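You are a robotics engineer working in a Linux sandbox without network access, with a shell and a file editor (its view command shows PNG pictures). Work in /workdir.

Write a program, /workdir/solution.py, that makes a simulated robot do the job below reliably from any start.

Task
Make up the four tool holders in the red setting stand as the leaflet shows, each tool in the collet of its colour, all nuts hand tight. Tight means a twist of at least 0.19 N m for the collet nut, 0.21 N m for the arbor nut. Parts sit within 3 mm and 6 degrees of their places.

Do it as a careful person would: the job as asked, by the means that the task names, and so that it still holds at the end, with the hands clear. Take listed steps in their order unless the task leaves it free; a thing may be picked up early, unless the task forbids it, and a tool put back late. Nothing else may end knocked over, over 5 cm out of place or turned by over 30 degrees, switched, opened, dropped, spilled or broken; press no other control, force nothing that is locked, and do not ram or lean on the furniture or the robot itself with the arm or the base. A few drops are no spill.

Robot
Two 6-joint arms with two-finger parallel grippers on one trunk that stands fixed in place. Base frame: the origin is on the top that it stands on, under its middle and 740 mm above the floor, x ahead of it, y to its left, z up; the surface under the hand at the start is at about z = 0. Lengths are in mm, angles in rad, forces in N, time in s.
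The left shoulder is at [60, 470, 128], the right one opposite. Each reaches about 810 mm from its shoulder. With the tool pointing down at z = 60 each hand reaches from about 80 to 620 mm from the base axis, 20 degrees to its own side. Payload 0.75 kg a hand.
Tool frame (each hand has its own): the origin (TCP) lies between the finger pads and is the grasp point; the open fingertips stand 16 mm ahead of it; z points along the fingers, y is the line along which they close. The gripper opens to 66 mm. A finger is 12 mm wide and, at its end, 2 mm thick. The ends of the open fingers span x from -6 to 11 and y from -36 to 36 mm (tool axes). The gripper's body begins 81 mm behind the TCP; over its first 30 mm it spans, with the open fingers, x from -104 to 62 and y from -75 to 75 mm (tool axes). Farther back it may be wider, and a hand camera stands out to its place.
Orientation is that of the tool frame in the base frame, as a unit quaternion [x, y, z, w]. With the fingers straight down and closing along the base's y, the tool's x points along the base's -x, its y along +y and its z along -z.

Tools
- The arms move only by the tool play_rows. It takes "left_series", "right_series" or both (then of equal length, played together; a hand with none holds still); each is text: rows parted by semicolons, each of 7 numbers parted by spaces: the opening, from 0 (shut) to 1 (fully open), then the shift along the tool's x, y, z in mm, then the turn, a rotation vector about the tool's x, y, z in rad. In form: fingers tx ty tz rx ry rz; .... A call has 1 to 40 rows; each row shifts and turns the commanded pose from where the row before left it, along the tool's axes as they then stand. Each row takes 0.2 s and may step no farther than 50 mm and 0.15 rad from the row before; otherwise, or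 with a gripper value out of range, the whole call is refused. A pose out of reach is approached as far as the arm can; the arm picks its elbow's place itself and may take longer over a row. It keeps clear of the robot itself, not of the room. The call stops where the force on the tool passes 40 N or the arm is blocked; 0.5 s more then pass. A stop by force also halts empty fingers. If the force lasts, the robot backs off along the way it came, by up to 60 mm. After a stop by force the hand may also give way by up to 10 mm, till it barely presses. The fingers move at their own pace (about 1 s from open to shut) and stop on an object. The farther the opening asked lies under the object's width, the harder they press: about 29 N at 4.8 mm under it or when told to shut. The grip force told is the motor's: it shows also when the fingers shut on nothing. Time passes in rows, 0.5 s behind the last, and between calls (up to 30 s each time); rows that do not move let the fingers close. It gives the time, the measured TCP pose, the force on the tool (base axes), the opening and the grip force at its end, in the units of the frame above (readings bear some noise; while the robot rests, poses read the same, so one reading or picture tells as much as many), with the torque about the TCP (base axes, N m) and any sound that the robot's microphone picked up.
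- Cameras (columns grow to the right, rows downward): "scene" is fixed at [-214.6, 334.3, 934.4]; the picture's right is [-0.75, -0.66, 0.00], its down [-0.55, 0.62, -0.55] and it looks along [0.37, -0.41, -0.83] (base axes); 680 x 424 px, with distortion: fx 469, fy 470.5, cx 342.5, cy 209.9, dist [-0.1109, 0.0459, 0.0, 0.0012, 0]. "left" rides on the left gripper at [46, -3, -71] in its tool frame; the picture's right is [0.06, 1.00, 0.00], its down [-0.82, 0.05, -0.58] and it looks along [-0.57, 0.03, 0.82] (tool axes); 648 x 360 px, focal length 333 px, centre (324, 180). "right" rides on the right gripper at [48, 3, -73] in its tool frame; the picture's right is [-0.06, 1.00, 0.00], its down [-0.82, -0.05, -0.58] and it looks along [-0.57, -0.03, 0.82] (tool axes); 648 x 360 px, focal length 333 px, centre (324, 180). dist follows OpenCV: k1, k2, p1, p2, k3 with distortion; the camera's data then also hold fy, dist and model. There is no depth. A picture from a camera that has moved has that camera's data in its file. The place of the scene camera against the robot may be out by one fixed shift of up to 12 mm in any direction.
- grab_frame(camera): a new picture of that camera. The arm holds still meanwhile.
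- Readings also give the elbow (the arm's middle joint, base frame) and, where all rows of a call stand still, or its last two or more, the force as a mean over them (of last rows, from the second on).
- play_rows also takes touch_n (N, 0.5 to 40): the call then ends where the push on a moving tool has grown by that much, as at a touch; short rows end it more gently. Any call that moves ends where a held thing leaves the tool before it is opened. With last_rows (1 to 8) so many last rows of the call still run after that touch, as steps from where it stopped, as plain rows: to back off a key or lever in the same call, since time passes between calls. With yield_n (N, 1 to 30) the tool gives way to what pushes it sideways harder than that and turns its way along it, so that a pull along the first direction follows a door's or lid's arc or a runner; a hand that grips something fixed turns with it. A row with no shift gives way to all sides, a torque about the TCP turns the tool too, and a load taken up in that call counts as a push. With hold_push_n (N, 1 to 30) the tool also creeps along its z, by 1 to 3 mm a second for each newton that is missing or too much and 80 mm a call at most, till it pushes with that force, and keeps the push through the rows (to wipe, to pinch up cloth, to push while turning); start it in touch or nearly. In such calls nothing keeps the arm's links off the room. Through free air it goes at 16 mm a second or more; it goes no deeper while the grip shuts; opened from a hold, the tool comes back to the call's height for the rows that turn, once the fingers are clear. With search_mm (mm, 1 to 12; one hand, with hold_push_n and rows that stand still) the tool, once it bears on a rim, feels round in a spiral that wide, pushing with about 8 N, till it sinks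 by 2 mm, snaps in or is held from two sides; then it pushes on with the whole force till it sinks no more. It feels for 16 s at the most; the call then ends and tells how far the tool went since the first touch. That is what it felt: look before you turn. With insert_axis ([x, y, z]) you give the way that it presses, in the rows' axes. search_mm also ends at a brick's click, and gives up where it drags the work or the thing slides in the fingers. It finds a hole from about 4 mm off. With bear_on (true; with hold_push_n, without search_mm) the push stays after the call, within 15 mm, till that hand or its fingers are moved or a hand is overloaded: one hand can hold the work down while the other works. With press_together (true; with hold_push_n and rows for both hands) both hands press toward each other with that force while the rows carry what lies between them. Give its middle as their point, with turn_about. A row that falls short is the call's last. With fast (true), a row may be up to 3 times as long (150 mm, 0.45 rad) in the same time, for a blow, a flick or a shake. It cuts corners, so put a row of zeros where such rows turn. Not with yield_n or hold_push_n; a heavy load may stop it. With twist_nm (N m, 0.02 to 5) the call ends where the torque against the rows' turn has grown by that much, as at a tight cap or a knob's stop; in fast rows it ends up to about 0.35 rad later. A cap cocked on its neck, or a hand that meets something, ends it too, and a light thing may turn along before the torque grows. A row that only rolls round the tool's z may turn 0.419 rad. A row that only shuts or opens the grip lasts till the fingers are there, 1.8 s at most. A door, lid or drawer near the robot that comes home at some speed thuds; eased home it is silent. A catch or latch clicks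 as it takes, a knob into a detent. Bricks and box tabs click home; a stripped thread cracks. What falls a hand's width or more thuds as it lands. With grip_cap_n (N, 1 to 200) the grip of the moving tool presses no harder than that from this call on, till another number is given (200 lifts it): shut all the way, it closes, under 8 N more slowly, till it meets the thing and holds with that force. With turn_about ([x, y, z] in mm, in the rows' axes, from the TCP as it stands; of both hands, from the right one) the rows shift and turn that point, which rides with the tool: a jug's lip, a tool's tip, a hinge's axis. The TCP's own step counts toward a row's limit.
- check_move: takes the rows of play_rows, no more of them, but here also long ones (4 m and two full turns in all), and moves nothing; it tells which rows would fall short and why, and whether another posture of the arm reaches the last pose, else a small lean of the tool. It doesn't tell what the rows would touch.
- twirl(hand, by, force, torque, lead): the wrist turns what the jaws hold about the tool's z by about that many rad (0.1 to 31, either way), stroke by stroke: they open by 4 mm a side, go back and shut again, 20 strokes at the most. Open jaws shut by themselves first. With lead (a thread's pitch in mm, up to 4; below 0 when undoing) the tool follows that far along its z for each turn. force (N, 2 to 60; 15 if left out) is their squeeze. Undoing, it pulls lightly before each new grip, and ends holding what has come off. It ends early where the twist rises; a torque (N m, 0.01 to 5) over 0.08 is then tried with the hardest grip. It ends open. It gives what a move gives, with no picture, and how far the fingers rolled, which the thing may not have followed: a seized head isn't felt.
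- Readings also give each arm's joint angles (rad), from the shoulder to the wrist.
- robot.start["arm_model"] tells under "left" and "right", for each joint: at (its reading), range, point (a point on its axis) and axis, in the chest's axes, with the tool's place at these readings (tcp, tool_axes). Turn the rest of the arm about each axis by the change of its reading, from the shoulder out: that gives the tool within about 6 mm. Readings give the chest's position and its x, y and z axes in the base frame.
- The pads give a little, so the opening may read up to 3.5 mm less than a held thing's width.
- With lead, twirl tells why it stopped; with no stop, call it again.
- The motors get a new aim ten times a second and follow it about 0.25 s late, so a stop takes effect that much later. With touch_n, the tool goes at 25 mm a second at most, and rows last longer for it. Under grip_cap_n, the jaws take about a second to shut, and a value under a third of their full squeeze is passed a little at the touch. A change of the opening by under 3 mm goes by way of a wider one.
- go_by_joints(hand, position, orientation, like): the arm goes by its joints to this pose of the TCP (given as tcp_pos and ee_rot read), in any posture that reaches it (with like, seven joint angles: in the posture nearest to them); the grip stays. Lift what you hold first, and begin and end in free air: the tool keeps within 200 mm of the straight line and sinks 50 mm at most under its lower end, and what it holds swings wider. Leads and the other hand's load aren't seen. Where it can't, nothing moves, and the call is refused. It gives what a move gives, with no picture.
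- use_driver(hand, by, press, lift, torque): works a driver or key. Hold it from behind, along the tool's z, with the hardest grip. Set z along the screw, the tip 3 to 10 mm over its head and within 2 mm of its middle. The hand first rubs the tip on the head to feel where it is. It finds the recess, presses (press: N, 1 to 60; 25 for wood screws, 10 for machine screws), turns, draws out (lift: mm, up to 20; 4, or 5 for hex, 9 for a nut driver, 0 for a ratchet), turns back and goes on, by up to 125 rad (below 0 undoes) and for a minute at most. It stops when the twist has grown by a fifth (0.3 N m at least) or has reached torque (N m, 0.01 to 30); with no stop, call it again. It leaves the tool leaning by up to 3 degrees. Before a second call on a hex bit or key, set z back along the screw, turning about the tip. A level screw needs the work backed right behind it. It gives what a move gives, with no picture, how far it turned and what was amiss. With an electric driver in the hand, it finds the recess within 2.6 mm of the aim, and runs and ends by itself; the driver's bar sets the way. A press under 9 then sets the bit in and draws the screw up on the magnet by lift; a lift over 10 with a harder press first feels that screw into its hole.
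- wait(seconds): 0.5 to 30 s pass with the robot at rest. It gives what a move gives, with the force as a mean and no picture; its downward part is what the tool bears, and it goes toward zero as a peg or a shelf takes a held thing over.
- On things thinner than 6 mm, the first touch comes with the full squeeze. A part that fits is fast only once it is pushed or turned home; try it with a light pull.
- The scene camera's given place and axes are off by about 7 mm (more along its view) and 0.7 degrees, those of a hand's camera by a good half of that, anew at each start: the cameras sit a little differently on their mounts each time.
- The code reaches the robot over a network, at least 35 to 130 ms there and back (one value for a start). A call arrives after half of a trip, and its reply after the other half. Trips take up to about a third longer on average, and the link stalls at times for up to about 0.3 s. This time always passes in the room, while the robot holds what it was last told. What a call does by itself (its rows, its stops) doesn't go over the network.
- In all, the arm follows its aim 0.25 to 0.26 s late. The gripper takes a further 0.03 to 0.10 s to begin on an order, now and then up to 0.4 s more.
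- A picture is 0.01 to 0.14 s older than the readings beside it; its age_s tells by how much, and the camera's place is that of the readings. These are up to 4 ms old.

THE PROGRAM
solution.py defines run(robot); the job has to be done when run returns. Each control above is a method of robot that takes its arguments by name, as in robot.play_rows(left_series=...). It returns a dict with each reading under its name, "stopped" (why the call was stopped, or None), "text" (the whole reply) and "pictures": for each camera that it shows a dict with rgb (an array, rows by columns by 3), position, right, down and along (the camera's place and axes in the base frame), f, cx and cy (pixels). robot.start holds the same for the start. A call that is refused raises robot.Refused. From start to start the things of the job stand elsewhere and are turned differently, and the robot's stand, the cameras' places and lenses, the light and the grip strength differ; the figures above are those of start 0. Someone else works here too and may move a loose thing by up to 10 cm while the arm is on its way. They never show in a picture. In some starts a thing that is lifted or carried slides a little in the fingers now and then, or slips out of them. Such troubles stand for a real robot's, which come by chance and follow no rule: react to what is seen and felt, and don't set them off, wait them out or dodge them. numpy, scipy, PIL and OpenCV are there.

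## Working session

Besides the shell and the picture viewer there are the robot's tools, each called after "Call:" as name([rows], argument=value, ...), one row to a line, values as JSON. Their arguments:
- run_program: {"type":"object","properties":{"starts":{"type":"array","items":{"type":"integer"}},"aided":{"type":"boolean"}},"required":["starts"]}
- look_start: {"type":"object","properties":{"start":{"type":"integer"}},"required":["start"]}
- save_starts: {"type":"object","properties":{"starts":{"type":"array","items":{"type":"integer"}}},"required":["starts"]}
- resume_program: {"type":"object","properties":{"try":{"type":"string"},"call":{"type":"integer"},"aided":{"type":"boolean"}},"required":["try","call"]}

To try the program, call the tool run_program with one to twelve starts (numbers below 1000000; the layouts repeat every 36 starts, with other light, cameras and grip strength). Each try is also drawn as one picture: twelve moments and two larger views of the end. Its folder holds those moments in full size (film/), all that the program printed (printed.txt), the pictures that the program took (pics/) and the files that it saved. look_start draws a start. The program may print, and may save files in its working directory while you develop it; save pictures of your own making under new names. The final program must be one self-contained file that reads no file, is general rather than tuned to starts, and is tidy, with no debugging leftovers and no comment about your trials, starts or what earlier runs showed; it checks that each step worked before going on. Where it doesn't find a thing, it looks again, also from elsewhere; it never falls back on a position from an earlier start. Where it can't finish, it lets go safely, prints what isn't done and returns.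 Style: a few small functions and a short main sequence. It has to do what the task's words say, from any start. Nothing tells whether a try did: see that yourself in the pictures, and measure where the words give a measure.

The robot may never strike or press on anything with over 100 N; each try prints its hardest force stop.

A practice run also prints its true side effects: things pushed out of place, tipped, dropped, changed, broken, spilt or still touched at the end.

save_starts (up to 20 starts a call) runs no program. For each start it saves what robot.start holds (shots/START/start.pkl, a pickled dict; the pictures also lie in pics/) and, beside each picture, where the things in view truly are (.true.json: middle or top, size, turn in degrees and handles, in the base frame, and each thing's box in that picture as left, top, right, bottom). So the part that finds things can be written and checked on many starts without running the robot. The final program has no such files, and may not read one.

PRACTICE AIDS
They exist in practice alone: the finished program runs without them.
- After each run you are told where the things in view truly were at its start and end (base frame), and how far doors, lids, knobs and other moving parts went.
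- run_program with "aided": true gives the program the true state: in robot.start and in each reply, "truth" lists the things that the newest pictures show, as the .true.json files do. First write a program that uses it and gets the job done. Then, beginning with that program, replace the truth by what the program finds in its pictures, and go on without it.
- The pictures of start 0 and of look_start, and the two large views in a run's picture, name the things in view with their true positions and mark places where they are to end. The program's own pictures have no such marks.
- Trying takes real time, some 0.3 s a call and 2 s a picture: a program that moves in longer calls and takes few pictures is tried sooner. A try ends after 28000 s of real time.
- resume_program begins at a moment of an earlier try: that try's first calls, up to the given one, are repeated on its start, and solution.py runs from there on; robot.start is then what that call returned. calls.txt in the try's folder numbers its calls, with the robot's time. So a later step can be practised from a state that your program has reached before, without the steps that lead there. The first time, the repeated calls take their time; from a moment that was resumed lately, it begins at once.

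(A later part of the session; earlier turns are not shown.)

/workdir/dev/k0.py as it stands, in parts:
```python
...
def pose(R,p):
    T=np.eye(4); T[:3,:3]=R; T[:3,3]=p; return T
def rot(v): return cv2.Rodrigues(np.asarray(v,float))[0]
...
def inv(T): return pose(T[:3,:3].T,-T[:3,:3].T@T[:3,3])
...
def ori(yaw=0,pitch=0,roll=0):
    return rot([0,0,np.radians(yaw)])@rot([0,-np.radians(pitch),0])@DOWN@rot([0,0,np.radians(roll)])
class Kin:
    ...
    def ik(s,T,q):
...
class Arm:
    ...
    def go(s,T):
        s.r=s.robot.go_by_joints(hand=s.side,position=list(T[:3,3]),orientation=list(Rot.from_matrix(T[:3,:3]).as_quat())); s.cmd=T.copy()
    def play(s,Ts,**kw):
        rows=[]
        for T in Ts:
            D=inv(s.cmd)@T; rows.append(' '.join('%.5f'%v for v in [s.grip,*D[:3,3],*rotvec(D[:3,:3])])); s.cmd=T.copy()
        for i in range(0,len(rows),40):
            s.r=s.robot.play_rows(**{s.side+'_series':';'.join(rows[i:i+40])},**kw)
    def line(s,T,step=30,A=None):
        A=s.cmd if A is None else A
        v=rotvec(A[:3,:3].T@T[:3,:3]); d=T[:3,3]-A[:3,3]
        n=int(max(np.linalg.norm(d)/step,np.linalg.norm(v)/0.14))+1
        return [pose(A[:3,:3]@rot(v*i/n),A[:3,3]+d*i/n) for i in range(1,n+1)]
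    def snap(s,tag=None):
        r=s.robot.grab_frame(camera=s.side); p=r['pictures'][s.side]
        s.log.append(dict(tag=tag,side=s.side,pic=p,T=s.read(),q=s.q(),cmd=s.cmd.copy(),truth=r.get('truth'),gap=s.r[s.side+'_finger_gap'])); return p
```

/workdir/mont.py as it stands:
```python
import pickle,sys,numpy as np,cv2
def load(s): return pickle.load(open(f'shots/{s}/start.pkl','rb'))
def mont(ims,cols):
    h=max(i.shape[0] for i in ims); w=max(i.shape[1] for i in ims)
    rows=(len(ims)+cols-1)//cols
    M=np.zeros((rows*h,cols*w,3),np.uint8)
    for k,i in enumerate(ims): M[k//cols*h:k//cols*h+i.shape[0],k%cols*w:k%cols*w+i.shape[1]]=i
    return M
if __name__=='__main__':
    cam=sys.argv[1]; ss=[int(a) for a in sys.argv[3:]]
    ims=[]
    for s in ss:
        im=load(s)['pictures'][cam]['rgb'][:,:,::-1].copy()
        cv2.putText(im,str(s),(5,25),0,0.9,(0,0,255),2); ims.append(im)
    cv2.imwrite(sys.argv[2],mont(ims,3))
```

Call:
run_program(starts=[0], aided=true)

```text
start 0: the program ran to its end; ended at 112 s after 102 calls; force stops 0; side effects: none; picture: runs/006_start0/film.png
truly, at the start (base frame, mm): collet chuck middle [167.0, 158.0, 22.0], turned -90.0 degrees; yellow collet middle [491.0, -497.0, 17.0], turned -177.0 degrees; drill middle [415.0, -369.0, 56.0], turned -88.0 degrees; collet chuck middle [185.0, 236.0, 22.0], turned 129.0 degrees; blue collet middle [502.0, -370.0, 17.0], turned 143.0 degrees; reamer middle [410.0, -225.0, 58.0], turned -88.0 degrees; collet chuck middle [376.0, -5.0, 20.0], turned 145.0 degrees; green collet middle [438.0, -116.0, 17.0], turned -142.0 degrees; end mill middle [412.0, -297.0, 50.0], turned -88.0 degrees; brush arbor middle [373.0, 217.0, 23.0], turned -111.0 degrees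; spacer sleeve middle [206.0, -205.0, 32.0], turned -88.0 degrees; deburring brush middle [208.0, -275.0, 31.0], turned -88.0 degrees; brush washer middle [211.0, -348.0, 29.0], turned -88.0 degrees; collet nut middle [356.0, -210.0, 35.0], turned 162.0 degrees; collet nut middle [293.0, -302.0, 35.0], turned -88.0 degrees; collet nut middle [307.0, -393.0, 35.0], turned -164.0 degrees
truly, at the end (base frame, mm): collet chuck middle [167.0, 158.0, 22.0], turned -90.0 degrees; yellow collet middle [491.0, -497.0, 17.0], turned -177.0 degrees; drill middle [415.0, -369.0, 56.0], turned -88.0 degrees; collet chuck middle [185.0, 236.0, 22.0], turned 129.0 degrees; blue collet middle [502.0, -370.0, 17.0], turned 143.0 degrees; reamer middle [410.0, -225.0, 58.0], turned -88.0 degrees; collet chuck middle [376.0, -5.0, 20.0], turned 145.0 degrees; green collet middle [438.0, -116.0, 17.0], turned -142.0 degrees; end mill middle [412.0, -297.0, 50.0], turned -88.0 degrees; brush arbor middle [373.0, 217.0, 23.0], turned -111.0 degrees; spacer sleeve middle [206.0, -205.0, 32.0], turned -88.0 degrees; deburring brush middle [208.0, -275.0, 31.0], turned -88.0 degrees; brush washer middle [211.0, -348.0, 29.0], turned -88.0 degrees; collet nut middle [356.0, -210.0, 35.0], turned 162.0 degrees; collet nut middle [293.0, -302.0, 35.0], turned -88.0 degrees; collet nut middle [307.0, -393.0, 35.0], turned -164.0 degrees
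0 0.0 None [ 0.004 -0.003  0.004 -0.004 -0.001 -0.008] [ 0.1 -0.1 -0.3]
1 0.0 None [-0.004  0.031 -0.026  0.003  0.01   0.01 ] [-0.1 -0.1 -0.2]
2 0.0 None [-0.003  0.009 -0.017 -0.003  0.005  0.003] [ 0.1  0.2 -0.5]
3 0.0 None [ 0.    -0.001 -0.007 -0.003  0.003 -0.006] [-0.5  0.1  0. ]
4 0.0 None [ 0.005 -0.006 -0.01  -0.005  0.004  0.009] [ 0.4 -0.2 -0. ]
5 0.0 None [ 0.005 -0.006 -0.006 -0.012  0.004  0.006] [-0.2 -0.3 -0.7]
6 0.0 None [ 0.002 -0.007  0.009  0.001 -0.003 -0.014] [-0.1 -0.  -0.2]
7 0.0 None [ 0.003 -0.007 -0.009  0.005 -0.001 -0.003] [ 0.1 -0.2 -0.3]
8 0.0 None [-0.008 -0.005 -0.008  0.01   0.003 -0.009] [0.1 0.  0.1]
9 0.0 None [-0.001 -0.006 -0.005 -0.002 -0.005  0.002] [-0.3 -0.  -0.5]
10 0.0 None [ 0.004 -0.008 -0.005  0.001 -0.005  0.002] [ 0.1 -0.1 -0.5]
11 0.0 None [ 0.004 -0.009 -0.007  0.007 -0.002 -0.   ] [ 0.4 -0.2 -0. ]
12 0.0 None [-0.005 -0.004 -0.018  0.006  0.006  0.006] [ 0.4 -0.2  0.6]
13 0.0 None [-0.019 -0.286  0.526 -0.03  -0.236 -0.096] [-0.1 -0.1  0.1]
14 0.0 None [ 0.014 -0.141  0.216 -0.028 -0.078  0.054] [ 0.1 -0.3 -0.4]
15 0.0 None [ 0.209 -0.198  0.066  0.024  0.177  0.141] [-0.1  0.1 -0.1]
16 41.38 None [ 0.015 -0.231  0.375 -0.021 -0.162 -0.019] [-0.3 -0.1 -0.4]
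0 0.0 None [-0.003  0.007  0.019 -0.005 -0.005 -0.   ] [ 0.  -0.1  0.1]
1 0.0 None [ 0.003  0.012  0.005  0.001 -0.003  0.002] [ 0.  -0.   0.2]
2 0.0 None [-0.004  0.004  0.001  0.    -0.     0.004] [ 0.1 -0.  -0. ]
3 0.0 None [ 0.007  0.002  0.003  0.001 -0.     0.002] [-0.4 -0.1 -0.3]
4 0.0 None [ 0.004  0.004  0.004 -0.001 -0.001  0.004] [ 0.3 -0.1 -0.1]
5 0.0 None [-0.266  0.11  -0.172  0.565  0.184  1.008] [-0.  -0.  -0.2]
6 0.0 None [-0.712  0.255 -0.409  0.321  0.145  0.54 ] [ 0.   0.3 -0.3]
7 0.0 None [-0.683  0.358 -0.537  0.12   0.422  0.375] [0.2 0.1 0. ]
{'drill': ([415.0, -369.0, 56.0], [8.0, 8.0, 95.0], -88.0), 'reamer': ([410.0, -225.0, 58.0], [10.0, 10.0, 100.0], -88.0), 'end mill': ([412.0, -297.0, 50.0], [12.0, 12.0, 83.0], -88.0), 'brush arbor': ([373.0, 217.0, 23.0], [43.0, 45.0, 154.0], -111.0), 'spacer sleeve': ([206.0, -205.0, 32.0], [30.0, 30.0, 16.0], -88.0), 'deburring brush': ([208.0, -275.0, 31.0], [56.0, 56.0, 14.0], -88.0), 'brush washer': ([211.0, -348.0, 29.0], [36.0, 36.0, 9.0], -88.0)}
```

```bash
cd /workdir; cat > showlog.py <<'E'
import sys,pickle,cv2,numpy as np,glob
from mont import mont
d=sorted(glob.glob('runs/*'))[-1] if sys.argv[1]=='-' else glob.glob('runs/%s*'%sys.argv[1])[0]
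L=pickle.load(open(d+'/log.pkl','rb')); idx=[int(a) for a in sys.argv[3:]] or range(len(L))
ims=[]
for i in idx:
    im=L[i]['pic']['rgb'][:,:,::-1].copy(); cv2.putText(im,'%d %s'%(i,L[i]['tag']),(5,25),0,0.8,(0,0,255),2); ims.append(im)
cv2.imwrite(sys.argv[2],mont(ims,3 if len(ims)>4 else 2))
E
python3 showlog.py - tmp/a.png 0 1 2 3 4 5 6 7 8 9 10 11;  python3 showlog.py - tmp/b.png 12 13 14 15 16 17 18 19 20 21 22 24
```

```text
(no output)
```

View /workdir/tmp/a.png

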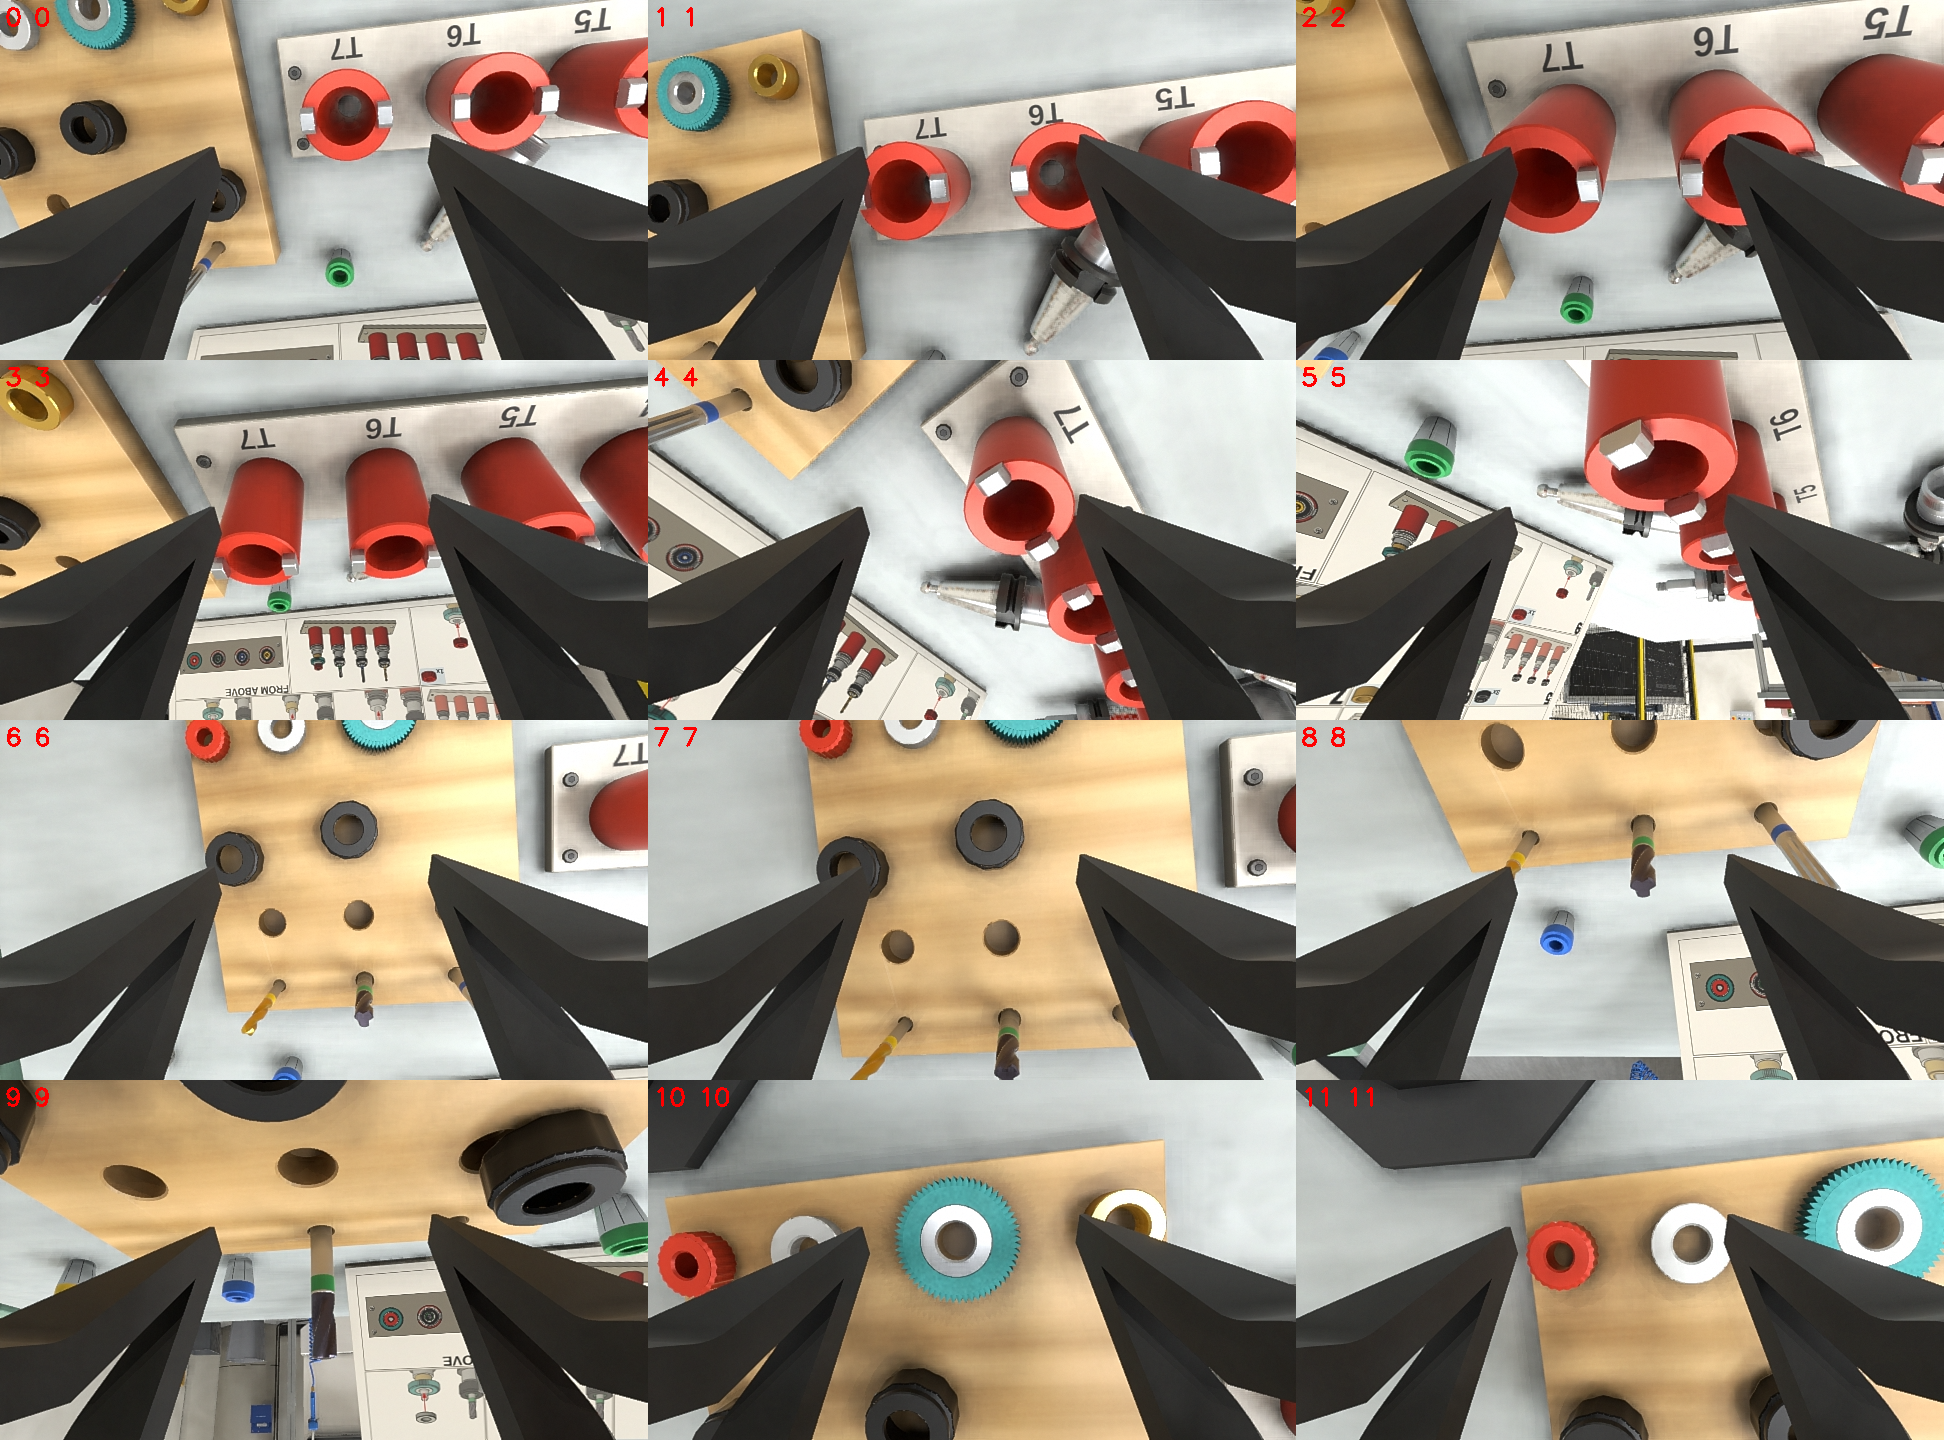

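View /workdir/tmp/b.png

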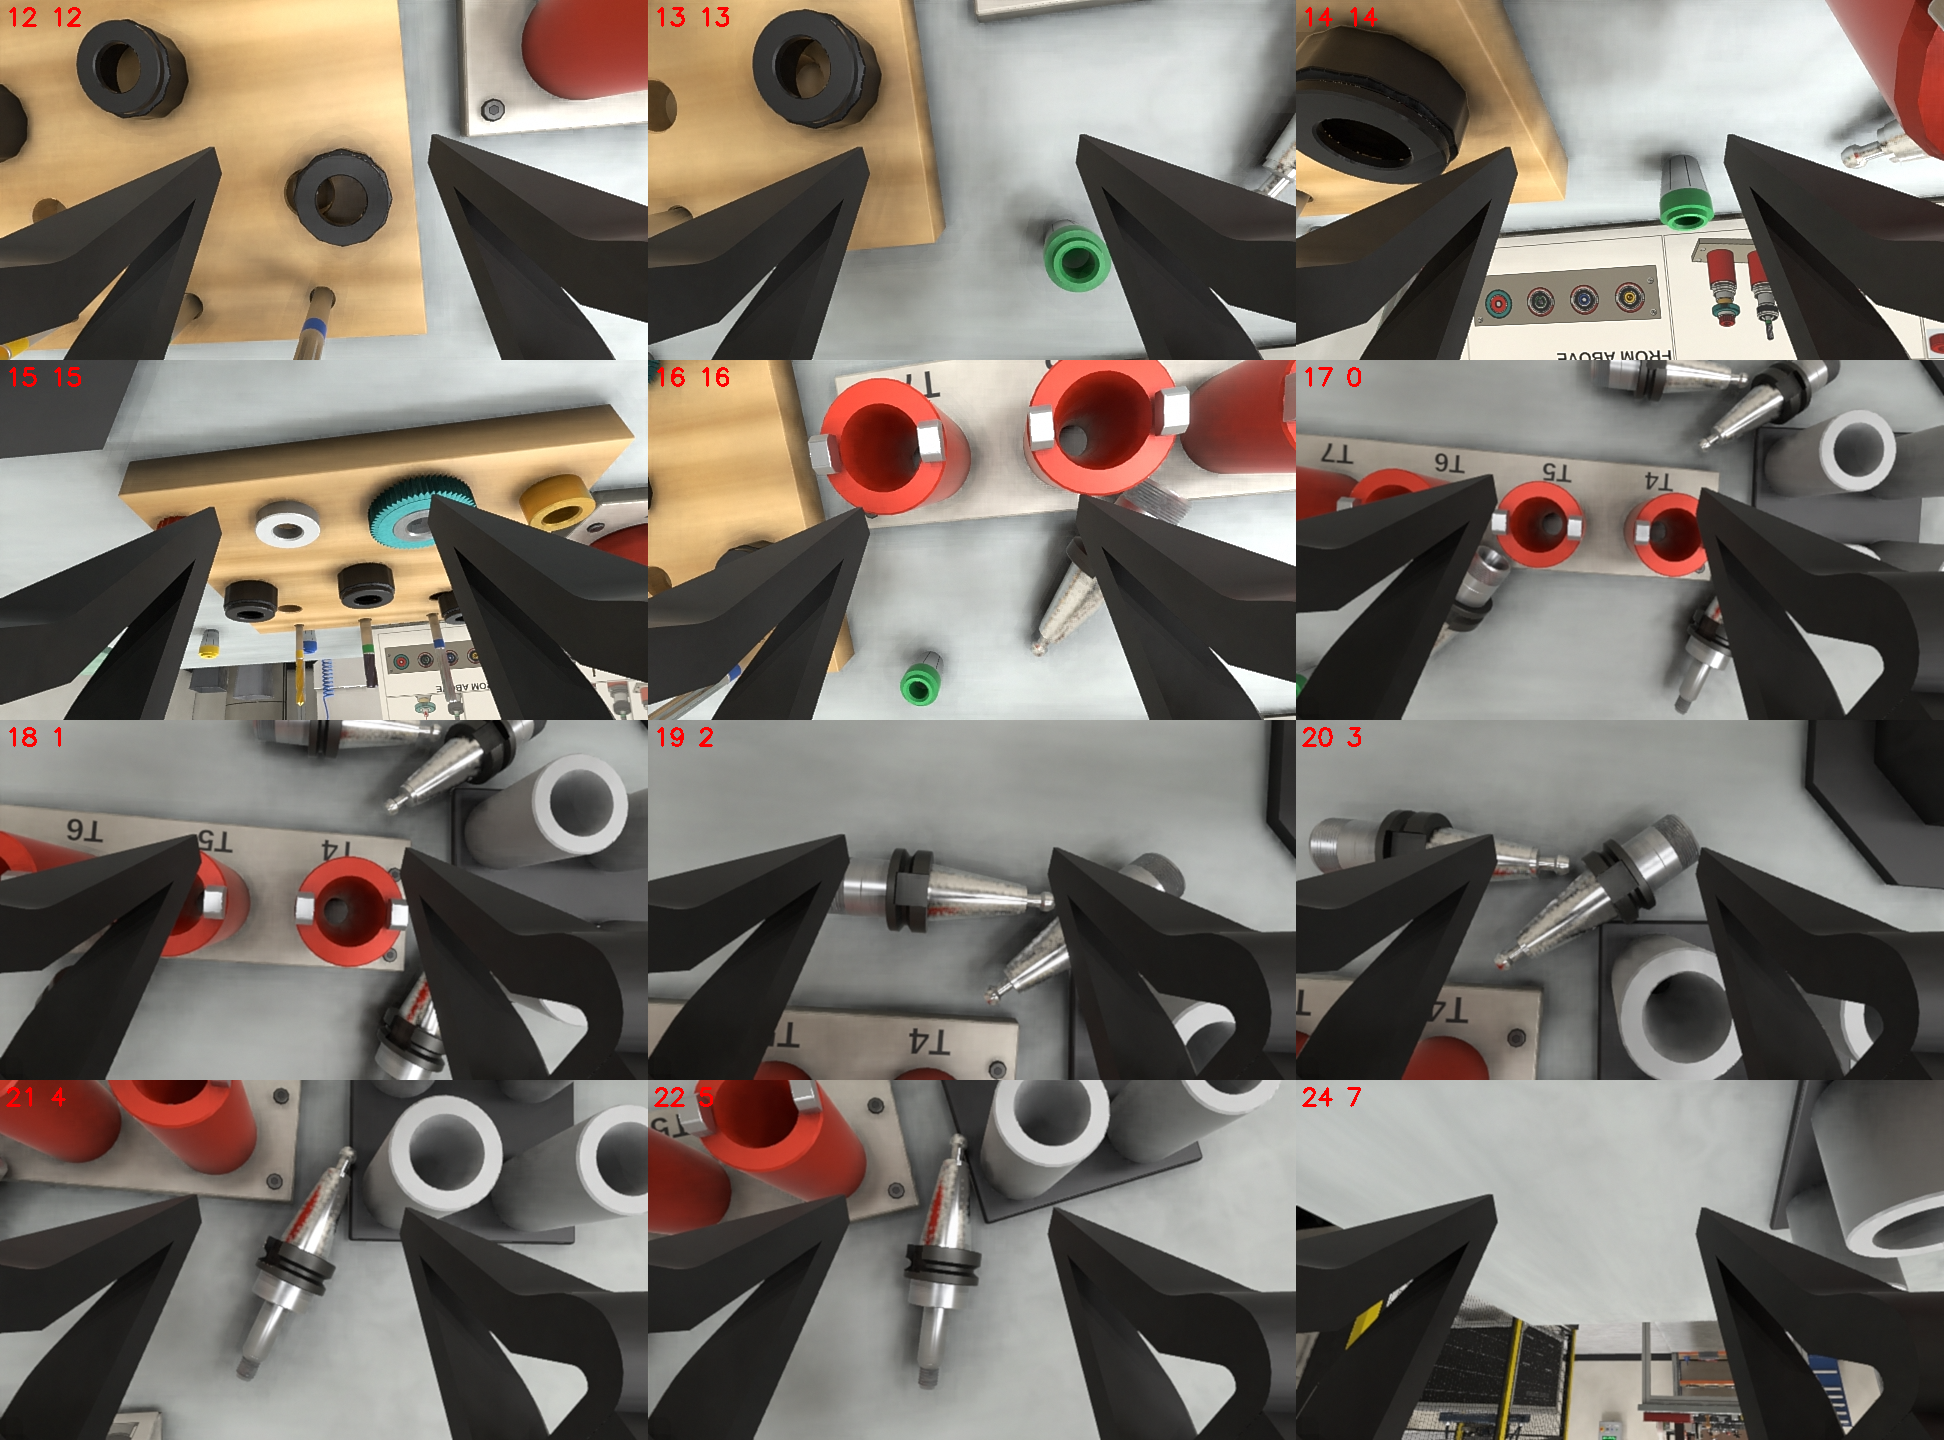

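```bash
cd /workdir; cat > crop.py <<'E'
import sys,pickle,cv2,numpy as np,glob
from mont import mont
# usage: crop.py run out cols  idx,x0,y0,x1,y1,scale ...
d=sorted(glob.glob('runs/*'))[-1] if sys.argv[1]=='-' else glob.glob('runs/%s*'%sys.argv[1])[0]
L=pickle.load(open(d+'/log.pkl','rb')); ims=[]
for a in sys.argv[4:]:
    i,x0,y0,x1,y1,s=map(int,a.split(','))
    im=cv2.resize(L[i]['pic']['rgb'][y0:y1,x0:x1,::-1],None,fx=s,fy=s,interpolation=cv2.INTER_CUBIC)
    for x in range((x0+19)//20*20,x1,20): cv2.putText(im,str(x),(int((x-x0+.5)*s),12),0,0.35,(255,0,255),1); cv2.line(im,(int((x-x0+.5)*s),0),(int((x-x0+.5)*s),6),(255,0,255))
    for y in range((y0+19)//20*20,y1,20): cv2.putText(im,str(y),(8,int((y-y0+.5)*s)),0,0.35,(255,0,255),1); cv2.line(im,(0,int((y-y0+.5)*s)),(6,int((y-y0+.5)*s)),(255,0,255))
    ims.append(im)
cv2.imwrite(sys.argv[2],mont(ims,int(sys.argv[3])))
E
python3 crop.py 006 tmp/a.png 2 19,180,100,420,240,4 22,210,40,350,180,4 22,210,180,350,320,4 5,270,0,470,140,4
```

```text
(no output)
```

View /workdir/tmp/a.png

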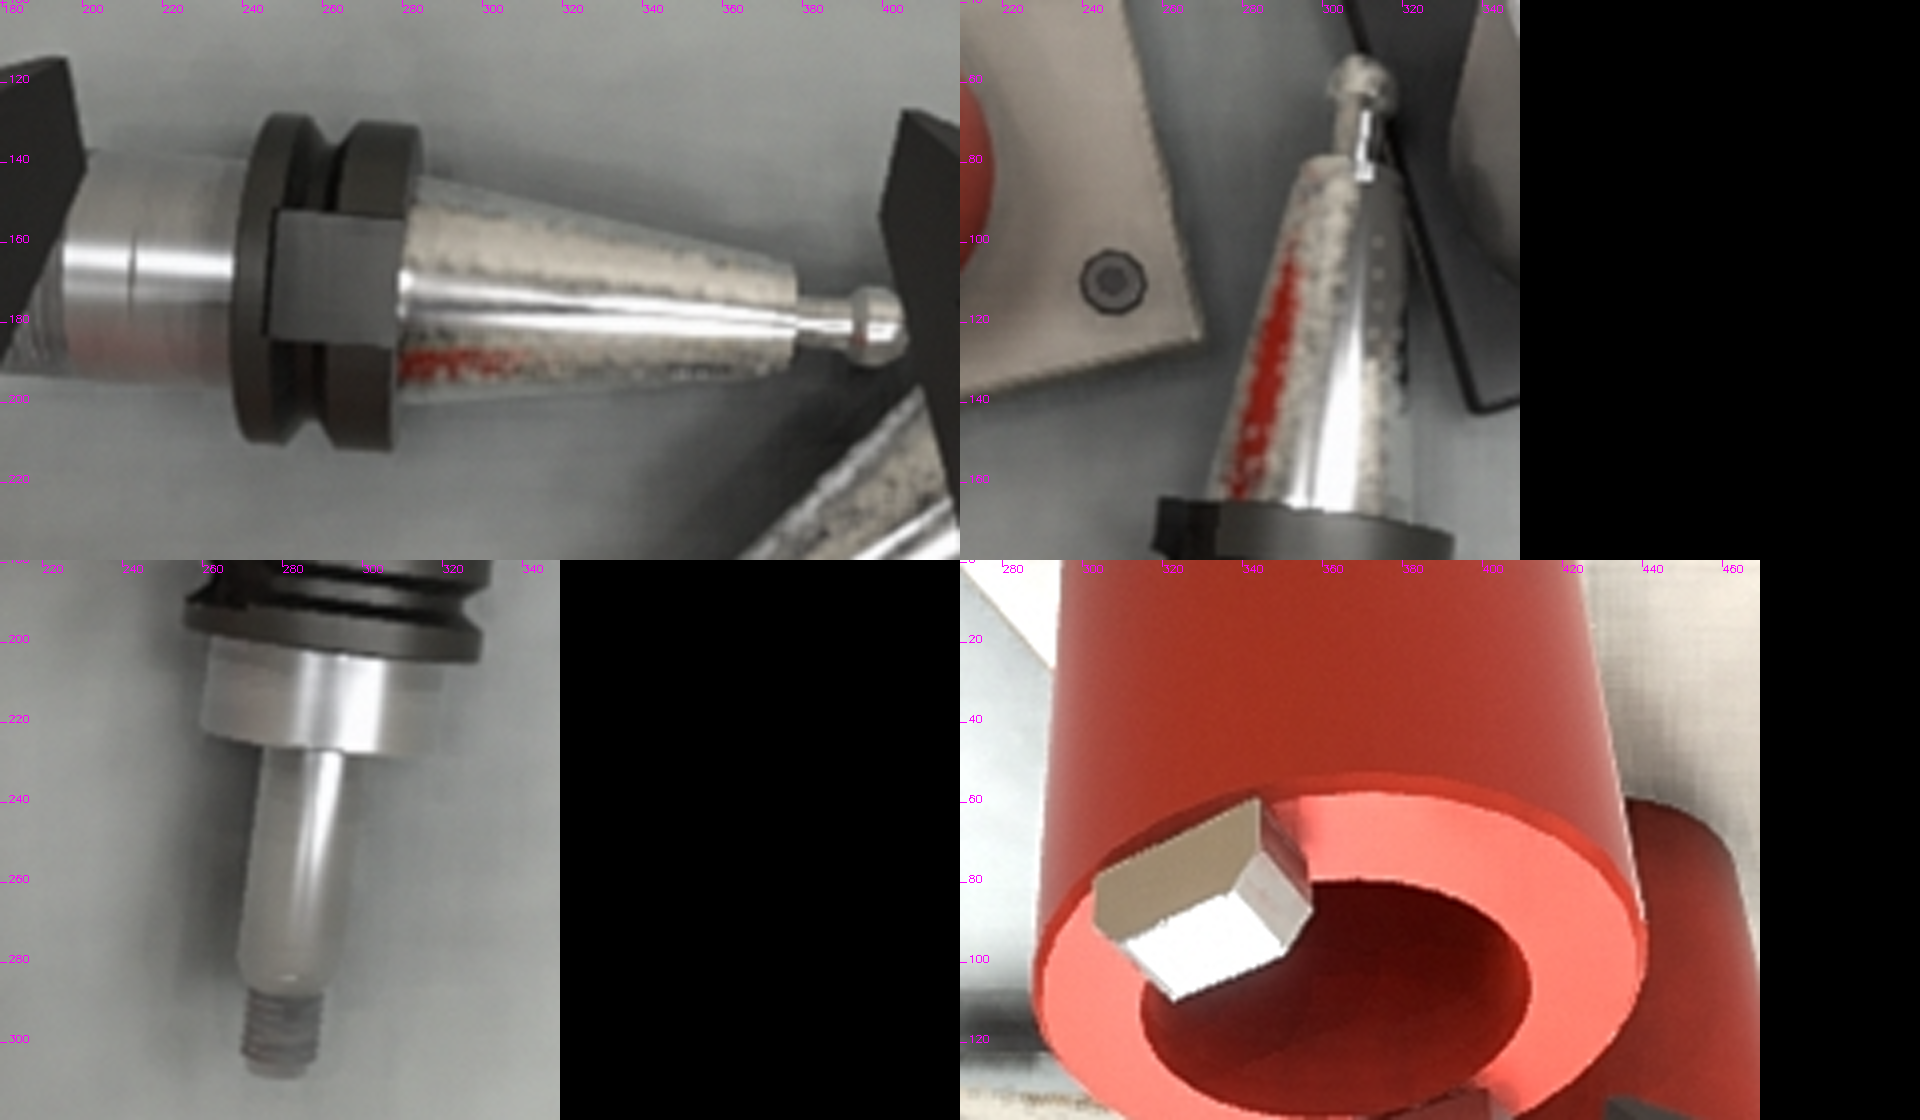

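```bash
cd /workdir; python3 crop.py 006 tmp/a.png 2 0,0,0,648,360,1 6,0,0,648,360,1  >/dev/null; cat > t1.py <<'E'
import pickle,numpy as np,cv2
L=pickle.load(open('runs/006_start0/log.pkl','rb'))
def ray(p,u,v):
    d=np.array(p['right'])*(u-p['cx'])/p['f']+np.array(p['down'])*(v-p['cy'])/p['f']+np.array(p['along']); return np.array(p['position']),d/np.linalg.norm(d)
def tri(obs):
    A=0;b=0
    for i,u,v in obs:
        o,d=ray(L[i]['pic'],u,v); M=np.eye(3)-np.outer(d,d); A=A+M;b=b+M@o
    X=np.linalg.solve(A,b)
    return np.round(X,1),[round(float(np.linalg.norm(np.cross(X-ray(L[i]['pic'],u,v)[0],ray(L[i]['pic'],u,v)[1]))),1) for i,u,v in obs]
print('T7',tri([(0,346,114),(1,257,191),(2,248,178),(3,254,199),(4,371,146),(5,367,96),(16,234,87)]))
print('T6',tri([(0,504,102),(1,413,175),(2,452,167),(3,393,192),(4,450,229),(16,457,62)]))
print('screw',tri([(0,295,72),(2,201,89),(3,204,102),(4,370,16),(6,571,59),(7,606,56)]))
print('screw2',tri([(0,303,144),(4,296,72),(6,570,136),(7,610,146),(12,492,110)]))
print('mill hole',tri([(6,365,259),(7,361,297),(8,346,101),(9,320,153)]))
print('mid hole',tri([(6,358,194),(7,353,217),(8,338,12),(9,307,87)]))
print('corner',tri([(0,279,264),(1,219,370),(4,145,119),(7,514,325),(12,427,332),(13,292,240)]))
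print('T5',tri([(17,242,165)]+[(3,540,185)]))
for l in L[:3]+L[17:19]:
    p=l['pic'];C=np.eye(4);C[:3,:3]=np.array([p['right'],p['down'],p['along']]).T;C[:3,3]=p['position']
    print(np.round(np.linalg.inv(l['T'])@C,4)[:3].tolist(),p['f'],p['cx'],p['cy'])
for s in range(6):
    d=pickle.load(open(f'shots/{s}/start.pkl','rb'))
    for c in('left','right'):
        from scipy.spatial.transform import Rotation as Rot
        p=d['pictures'][c];R=Rot.from_quat(d[c+'_ee_rot']).as_matrix()
        print(s,c,np.round(R.T@(p['position']-np.array(d[c+'_tcp_pos'])),1),np.round(R.T@p['along'],3),np.round(R.T@p['right'],3),p['f'],p['cx'],p['cy'],list(p.keys())[7:])
E
python3 t1.py
```

```text
T7 (array([296. , -91.6,  84.1]), [2.7, 4.7, 1.2, 6.0, 7.6, 2.4, 6.3])
T6 (array([291.8,  -6.1,  83.5]), [8.3, 4.4, 5.1, 5.5, 13.7, 4.9])
screw (array([ 263.9, -124.4,   30.8]), [2.7, 3.3, 9.3, 4.1, 5.1, 4.5])
screw2 (array([ 321. , -122.2,   26.4]), [0.9, 7.3, 6.5, 4.4, 9.6])
mill hole (array([ 411.1, -285.8,   29.7]), [11.6, 6.3, 1.7, 16.2])
mid hole (array([ 360.7, -288.6,   27.5]), [10.6, 6.2, 3.4, 15.3])
corner (array([ 448.9, -158.4,  -12.5]), [2.6, 4.5, 7.3, 5.8, 6.8, 13.2])
T5 (array([289.7,  65.7,  88.5]), [6.6, 6.6])
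[[-0.0586, -0.8164, -0.5746, 46.8929], [0.9983, -0.0473, -0.0348, 2.6063], [0.0013, -0.5756, 0.8178, -73.8816]] 332.6 324.0 180.0
[[-0.0607, -0.8156, -0.5754, 47.6165], [0.9981, -0.0495, -0.0352, 2.9567], [0.0002, -0.5764, 0.8172, -73.5898]] 332.6 324.0 180.0
[[-0.0602, -0.8153, -0.5759, 47.2941], [0.9982, -0.0487, -0.0352, 2.9926], [0.0006, -0.577, 0.8168, -73.9832]] 332.6 324.0 180.0
[[0.0577, -0.8159, -0.5753, 47.2045], [0.9983, 0.0481, 0.0321, -3.2772], [0.0016, -0.5763, 0.8173, -70.9189]] 332.6 324.0 180.0
[[0.0584, -0.8164, -0.5746, 47.004], [0.9983, 0.0483, 0.0329, -3.8274], [0.0009, -0.5755, 0.8179, -70.7109]] 332.6 324.0 180.0
0 left [ 46.9  -3.7 -71.4] [-0.575  0.033  0.817] [0.06  0.998 0.002] 332.6 324.0 180.0 ['age_s', 'rgb']
0 right [ 46.8   2.9 -73.6] [-0.575 -0.035  0.818] [-0.061  0.998  0.   ] 332.6 324.0 180.0 ['age_s', 'rgb']
1 left [ 46.5  -3.7 -73.4] [-0.574  0.033  0.818] [0.06  0.998 0.001] 332.6 324.0 180.0 ['age_s', 'rgb']
1 right [ 47.9   3.9 -73.8] [-0.573 -0.033  0.819] [-0.059  0.998 -0.001] 332.6 324.0 180.0 ['age_s', 'rgb']
2 left [ 49.   -2.8 -73.2] [-0.573  0.034  0.819] [0.06  0.998 0.   ] 332.6 324.0 180.0 ['age_s', 'rgb']
2 right [ 47.4   2.2 -73.6] [-0.572 -0.035  0.819] [-0.059  0.998  0.001] 332.6 324.0 180.0 ['age_s', 'rgb']
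3 left [ 49.1  -3.7 -73.5] [-0.573  0.035  0.819] [0.061 0.998 0.   ] 332.6 324.0 180.0 ['age_s', 'rgb']
3 right [ 47.    2.9 -73.7] [-0.574 -0.034  0.818] [-0.058  0.998  0.001] 332.6 324.0 180.0 ['age_s', 'rgb']
4 left [ 46.5  -3.7 -73.2] [-0.574  0.034  0.818] [0.059 0.998 0.001] 332.6 324.0 180.0 ['age_s', 'rgb']
4 right [ 48.    3.9 -73.5] [-0.572 -0.035  0.819] [-0.059  0.998  0.002] 332.6 324.0 180.0 ['age_s', 'rgb']
5 left [ 48.8  -2.9 -73.3] [-0.574  0.037  0.818] [ 0.06   0.998 -0.002] 332.6 324.0 180.0 ['age_s', 'rgb']
5 right [ 47.1   2.1 -73.6] [-0.573 -0.032  0.819] [-0.059  0.998 -0.002] 332.6 324.0 180.0 ['age_s', 'rgb']
```

```bash
cd /workdir; cat > dev/e2.py <<'E'
CAM={'left':np.array([47,-3,-72.]),'right':np.array([47,3,-73.])}
def feasible(A,T,q0=None):
    q=A.q() if q0 is None else q0
    for P in A.line(T):
        q,e=A.k.ik(P,q)
        if e>0.1 or np.any(q<A.k.rng[:,0]+0.1) or np.any(q>A.k.rng[:,1]-0.1) or q[2]<0.35 or abs(q[4])<0.3: return False
    return True
def run(robot):
    rs=np.random.RandomState(1)
    L,R=Arm(robot,'left'),Arm(robot,'right')
    L.go(pose(ori(),[300,450,300]))
    for A,targets,n in ((R,[(295,-70,60),(295,-30,60),(290,30,60),(310,-300,24),(300,-170,40)],36),(L,[(290,130,60),(290,60,60),(290,0,60)],26)):
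        A.go(pose(ori(),[300,-200 if A is R else 200,260]))
        k=0
        while k<n:
            tg=np.array(targets[k%len(targets)],float)
            yaw=rs.uniform(-70,120)*(1 if A is R else -1); pitch=rs.choice([0,0,rs.uniform(-35,35)]); 
            Rm=ori(yaw,pitch)
            Rm=Rm@rot([np.radians(rs.choice([0,rs.uniform(-25,25)])),0,0])
            d=Rm@np.array([-0.42,0,0.9])
            p=tg-d*rs.uniform(190,330)-Rm@CAM[A.side]
            T=pose(Rm,p)
            if p[2]<150 or p[0]>400 or p[0]<170 or not feasible(A,T): continue
            A.play(A.line(T)+[T]*4)
            q,e=A.k.ik(T,A.q())
            if np.abs(A.q()-q).max()>0.05: print('off',k,np.round(A.q()-q,3),np.round(q,2)); A.go(T)
            A.snap(k); A.log[-1]['qc']=q; k+=1
        A.go(pose(ori(),[300,-450 if A is R else 450,300]))
    pickle.dump(R.log+L.log,open('log.pkl','wb'))
E
cat dev/k0.py dev/e2.py > solution.py
```

```text
(no output)
```

Call:
run_program(starts=[0,12])

```text
start 0: the program ran to its end; ended at 205 s after 129 calls; force stops 0; side effects: none; picture: runs/007_start0/film.png
truly, at the start (base frame, mm): collet chuck middle [167.0, 158.0, 22.0], turned -90.0 degrees; yellow collet middle [491.0, -497.0, 17.0], turned -177.0 degrees; drill middle [415.0, -369.0, 56.0], turned -88.0 degrees; collet chuck middle [185.0, 236.0, 22.0], turned 129.0 degrees; blue collet middle [502.0, -370.0, 17.0], turned 143.0 degrees; reamer middle [410.0, -225.0, 58.0], turned -88.0 degrees; collet chuck middle [376.0, -5.0, 20.0], turned 145.0 degrees; green collet middle [438.0, -116.0, 17.0], turned -142.0 degrees; end mill middle [412.0, -297.0, 50.0], turned -88.0 degrees; brush arbor middle [373.0, 217.0, 23.0], turned -111.0 degrees; spacer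 sleeve middle [206.0, -205.0, 32.0], turned -88.0 degrees; deburring brush middle [208.0, -275.0, 31.0], turned -88.0 degrees; brush washer middle [211.0, -348.0, 29.0], turned -88.0 degrees; collet nut middle [356.0, -210.0, 35.0], turned 162.0 degrees; collet nut middle [293.0, -302.0, 35.0], turned -88.0 degrees; collet nut middle [307.0, -393.0, 35.0], turned -164.0 degrees
truly, at the end (base frame, mm): collet chuck middle [167.0, 158.0, 22.0], turned -90.0 degrees; yellow collet middle [491.0, -497.0, 17.0], turned -177.0 degrees; drill middle [415.0, -369.0, 56.0], turned -88.0 degrees; collet chuck middle [185.0, 236.0, 22.0], turned 129.0 degrees; blue collet middle [502.0, -370.0, 17.0], turned 143.0 degrees; reamer middle [410.0, -225.0, 58.0], turned -88.0 degrees; collet chuck middle [376.0, -5.0, 20.0], turned 145.0 degrees; green collet middle [438.0, -116.0, 17.0], turned -142.0 degrees; end mill middle [412.0, -297.0, 50.0], turned -88.0 degrees; brush arbor middle [373.0, 217.0, 23.0], turned -111.0 degrees; spacer sleeve middle [206.0, -205.0, 32.0], turned -88.0 degrees; deburring brush middle [208.0, -275.0, 31.0], turned -88.0 degrees; brush washer middle [211.0, -348.0, 29.0], turned -88.0 degrees; collet nut middle [356.0, -210.0, 35.0], turned 162.0 degrees; collet nut middle [293.0, -302.0, 35.0], turned -88.0 degrees; collet nut middle [307.0, -393.0, 35.0], turned -164.0 degrees

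start 12: the program ran to its end; ended at 210 s after 129 calls; force stops 0; side effects: none; picture: runs/007_start12/film.png
truly, at the start (base frame, mm): collet chuck middle [126.0, 89.0, 22.0], turned 76.0 degrees; yellow collet middle [380.0, -363.0, 17.0], turned -126.0 degrees; drill middle [417.0, -603.0, 56.0], turned -93.0 degrees; collet chuck middle [231.0, 277.0, 22.0], turned -171.0 degrees; blue collet middle [438.0, -254.0, 17.0], turned -161.0 degrees; reamer middle [424.0, -459.0, 58.0], turned -93.0 degrees; collet chuck middle [376.0, 24.0, 23.0], turned -166.0 degrees; green collet middle [578.0, -572.0, 17.0], turned -149.0 degrees; end mill middle [420.0, -531.0, 50.0], turned -93.0 degrees; brush arbor middle [452.0, 195.0, 22.0], turned 78.0 degrees; spacer sleeve middle [222.0, -421.0, 32.0], turned -93.0 degrees; deburring brush middle [219.0, -491.0, 31.0], turned -93.0 degrees; brush washer middle [216.0, -564.0, 29.0], turned -93.0 degrees; collet nut middle [304.0, -453.0, 35.0], turned -93.0 degrees; collet nut middle [301.0, -525.0, 35.0], turned -93.0 degrees; collet nut middle [335.0, -595.0, 35.0], turned 21.0 degrees
truly, at the end (base frame, mm): collet chuck middle [126.0, 89.0, 22.0], turned 76.0 degrees; yellow collet middle [380.0, -363.0, 17.0], turned -126.0 degrees; drill middle [417.0, -603.0, 56.0], turned -93.0 degrees; collet chuck middle [231.0, 277.0, 22.0], turned -171.0 degrees; blue collet middle [438.0, -254.0, 17.0], turned -161.0 degrees; reamer middle [424.0, -459.0, 58.0], turned -93.0 degrees; collet chuck middle [376.0, 24.0, 23.0], turned -166.0 degrees; green collet middle [578.0, -572.0, 17.0], turned -149.0 degrees; end mill middle [420.0, -531.0, 50.0], turned -93.0 degrees; brush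 arbor middle [452.0, 195.0, 22.0], turned 78.0 degrees; spacer sleeve middle [222.0, -421.0, 32.0], turned -93.0 degrees; deburring brush middle [219.0, -491.0, 31.0], turned -93.0 degrees; brush washer middle [216.0, -564.0, 29.0], turned -93.0 degrees; collet nut middle [304.0, -453.0, 35.0], turned -93.0 degrees; collet nut middle [301.0, -525.0, 35.0], turned -93.0 degrees; collet nut middle [335.0, -595.0, 35.0], turned 21.0 degrees
```

```bash
cd /workdir; ls runs
```

```text
002_start1
004_start0
005_start0
006_start0
007_start0
007_start12
```

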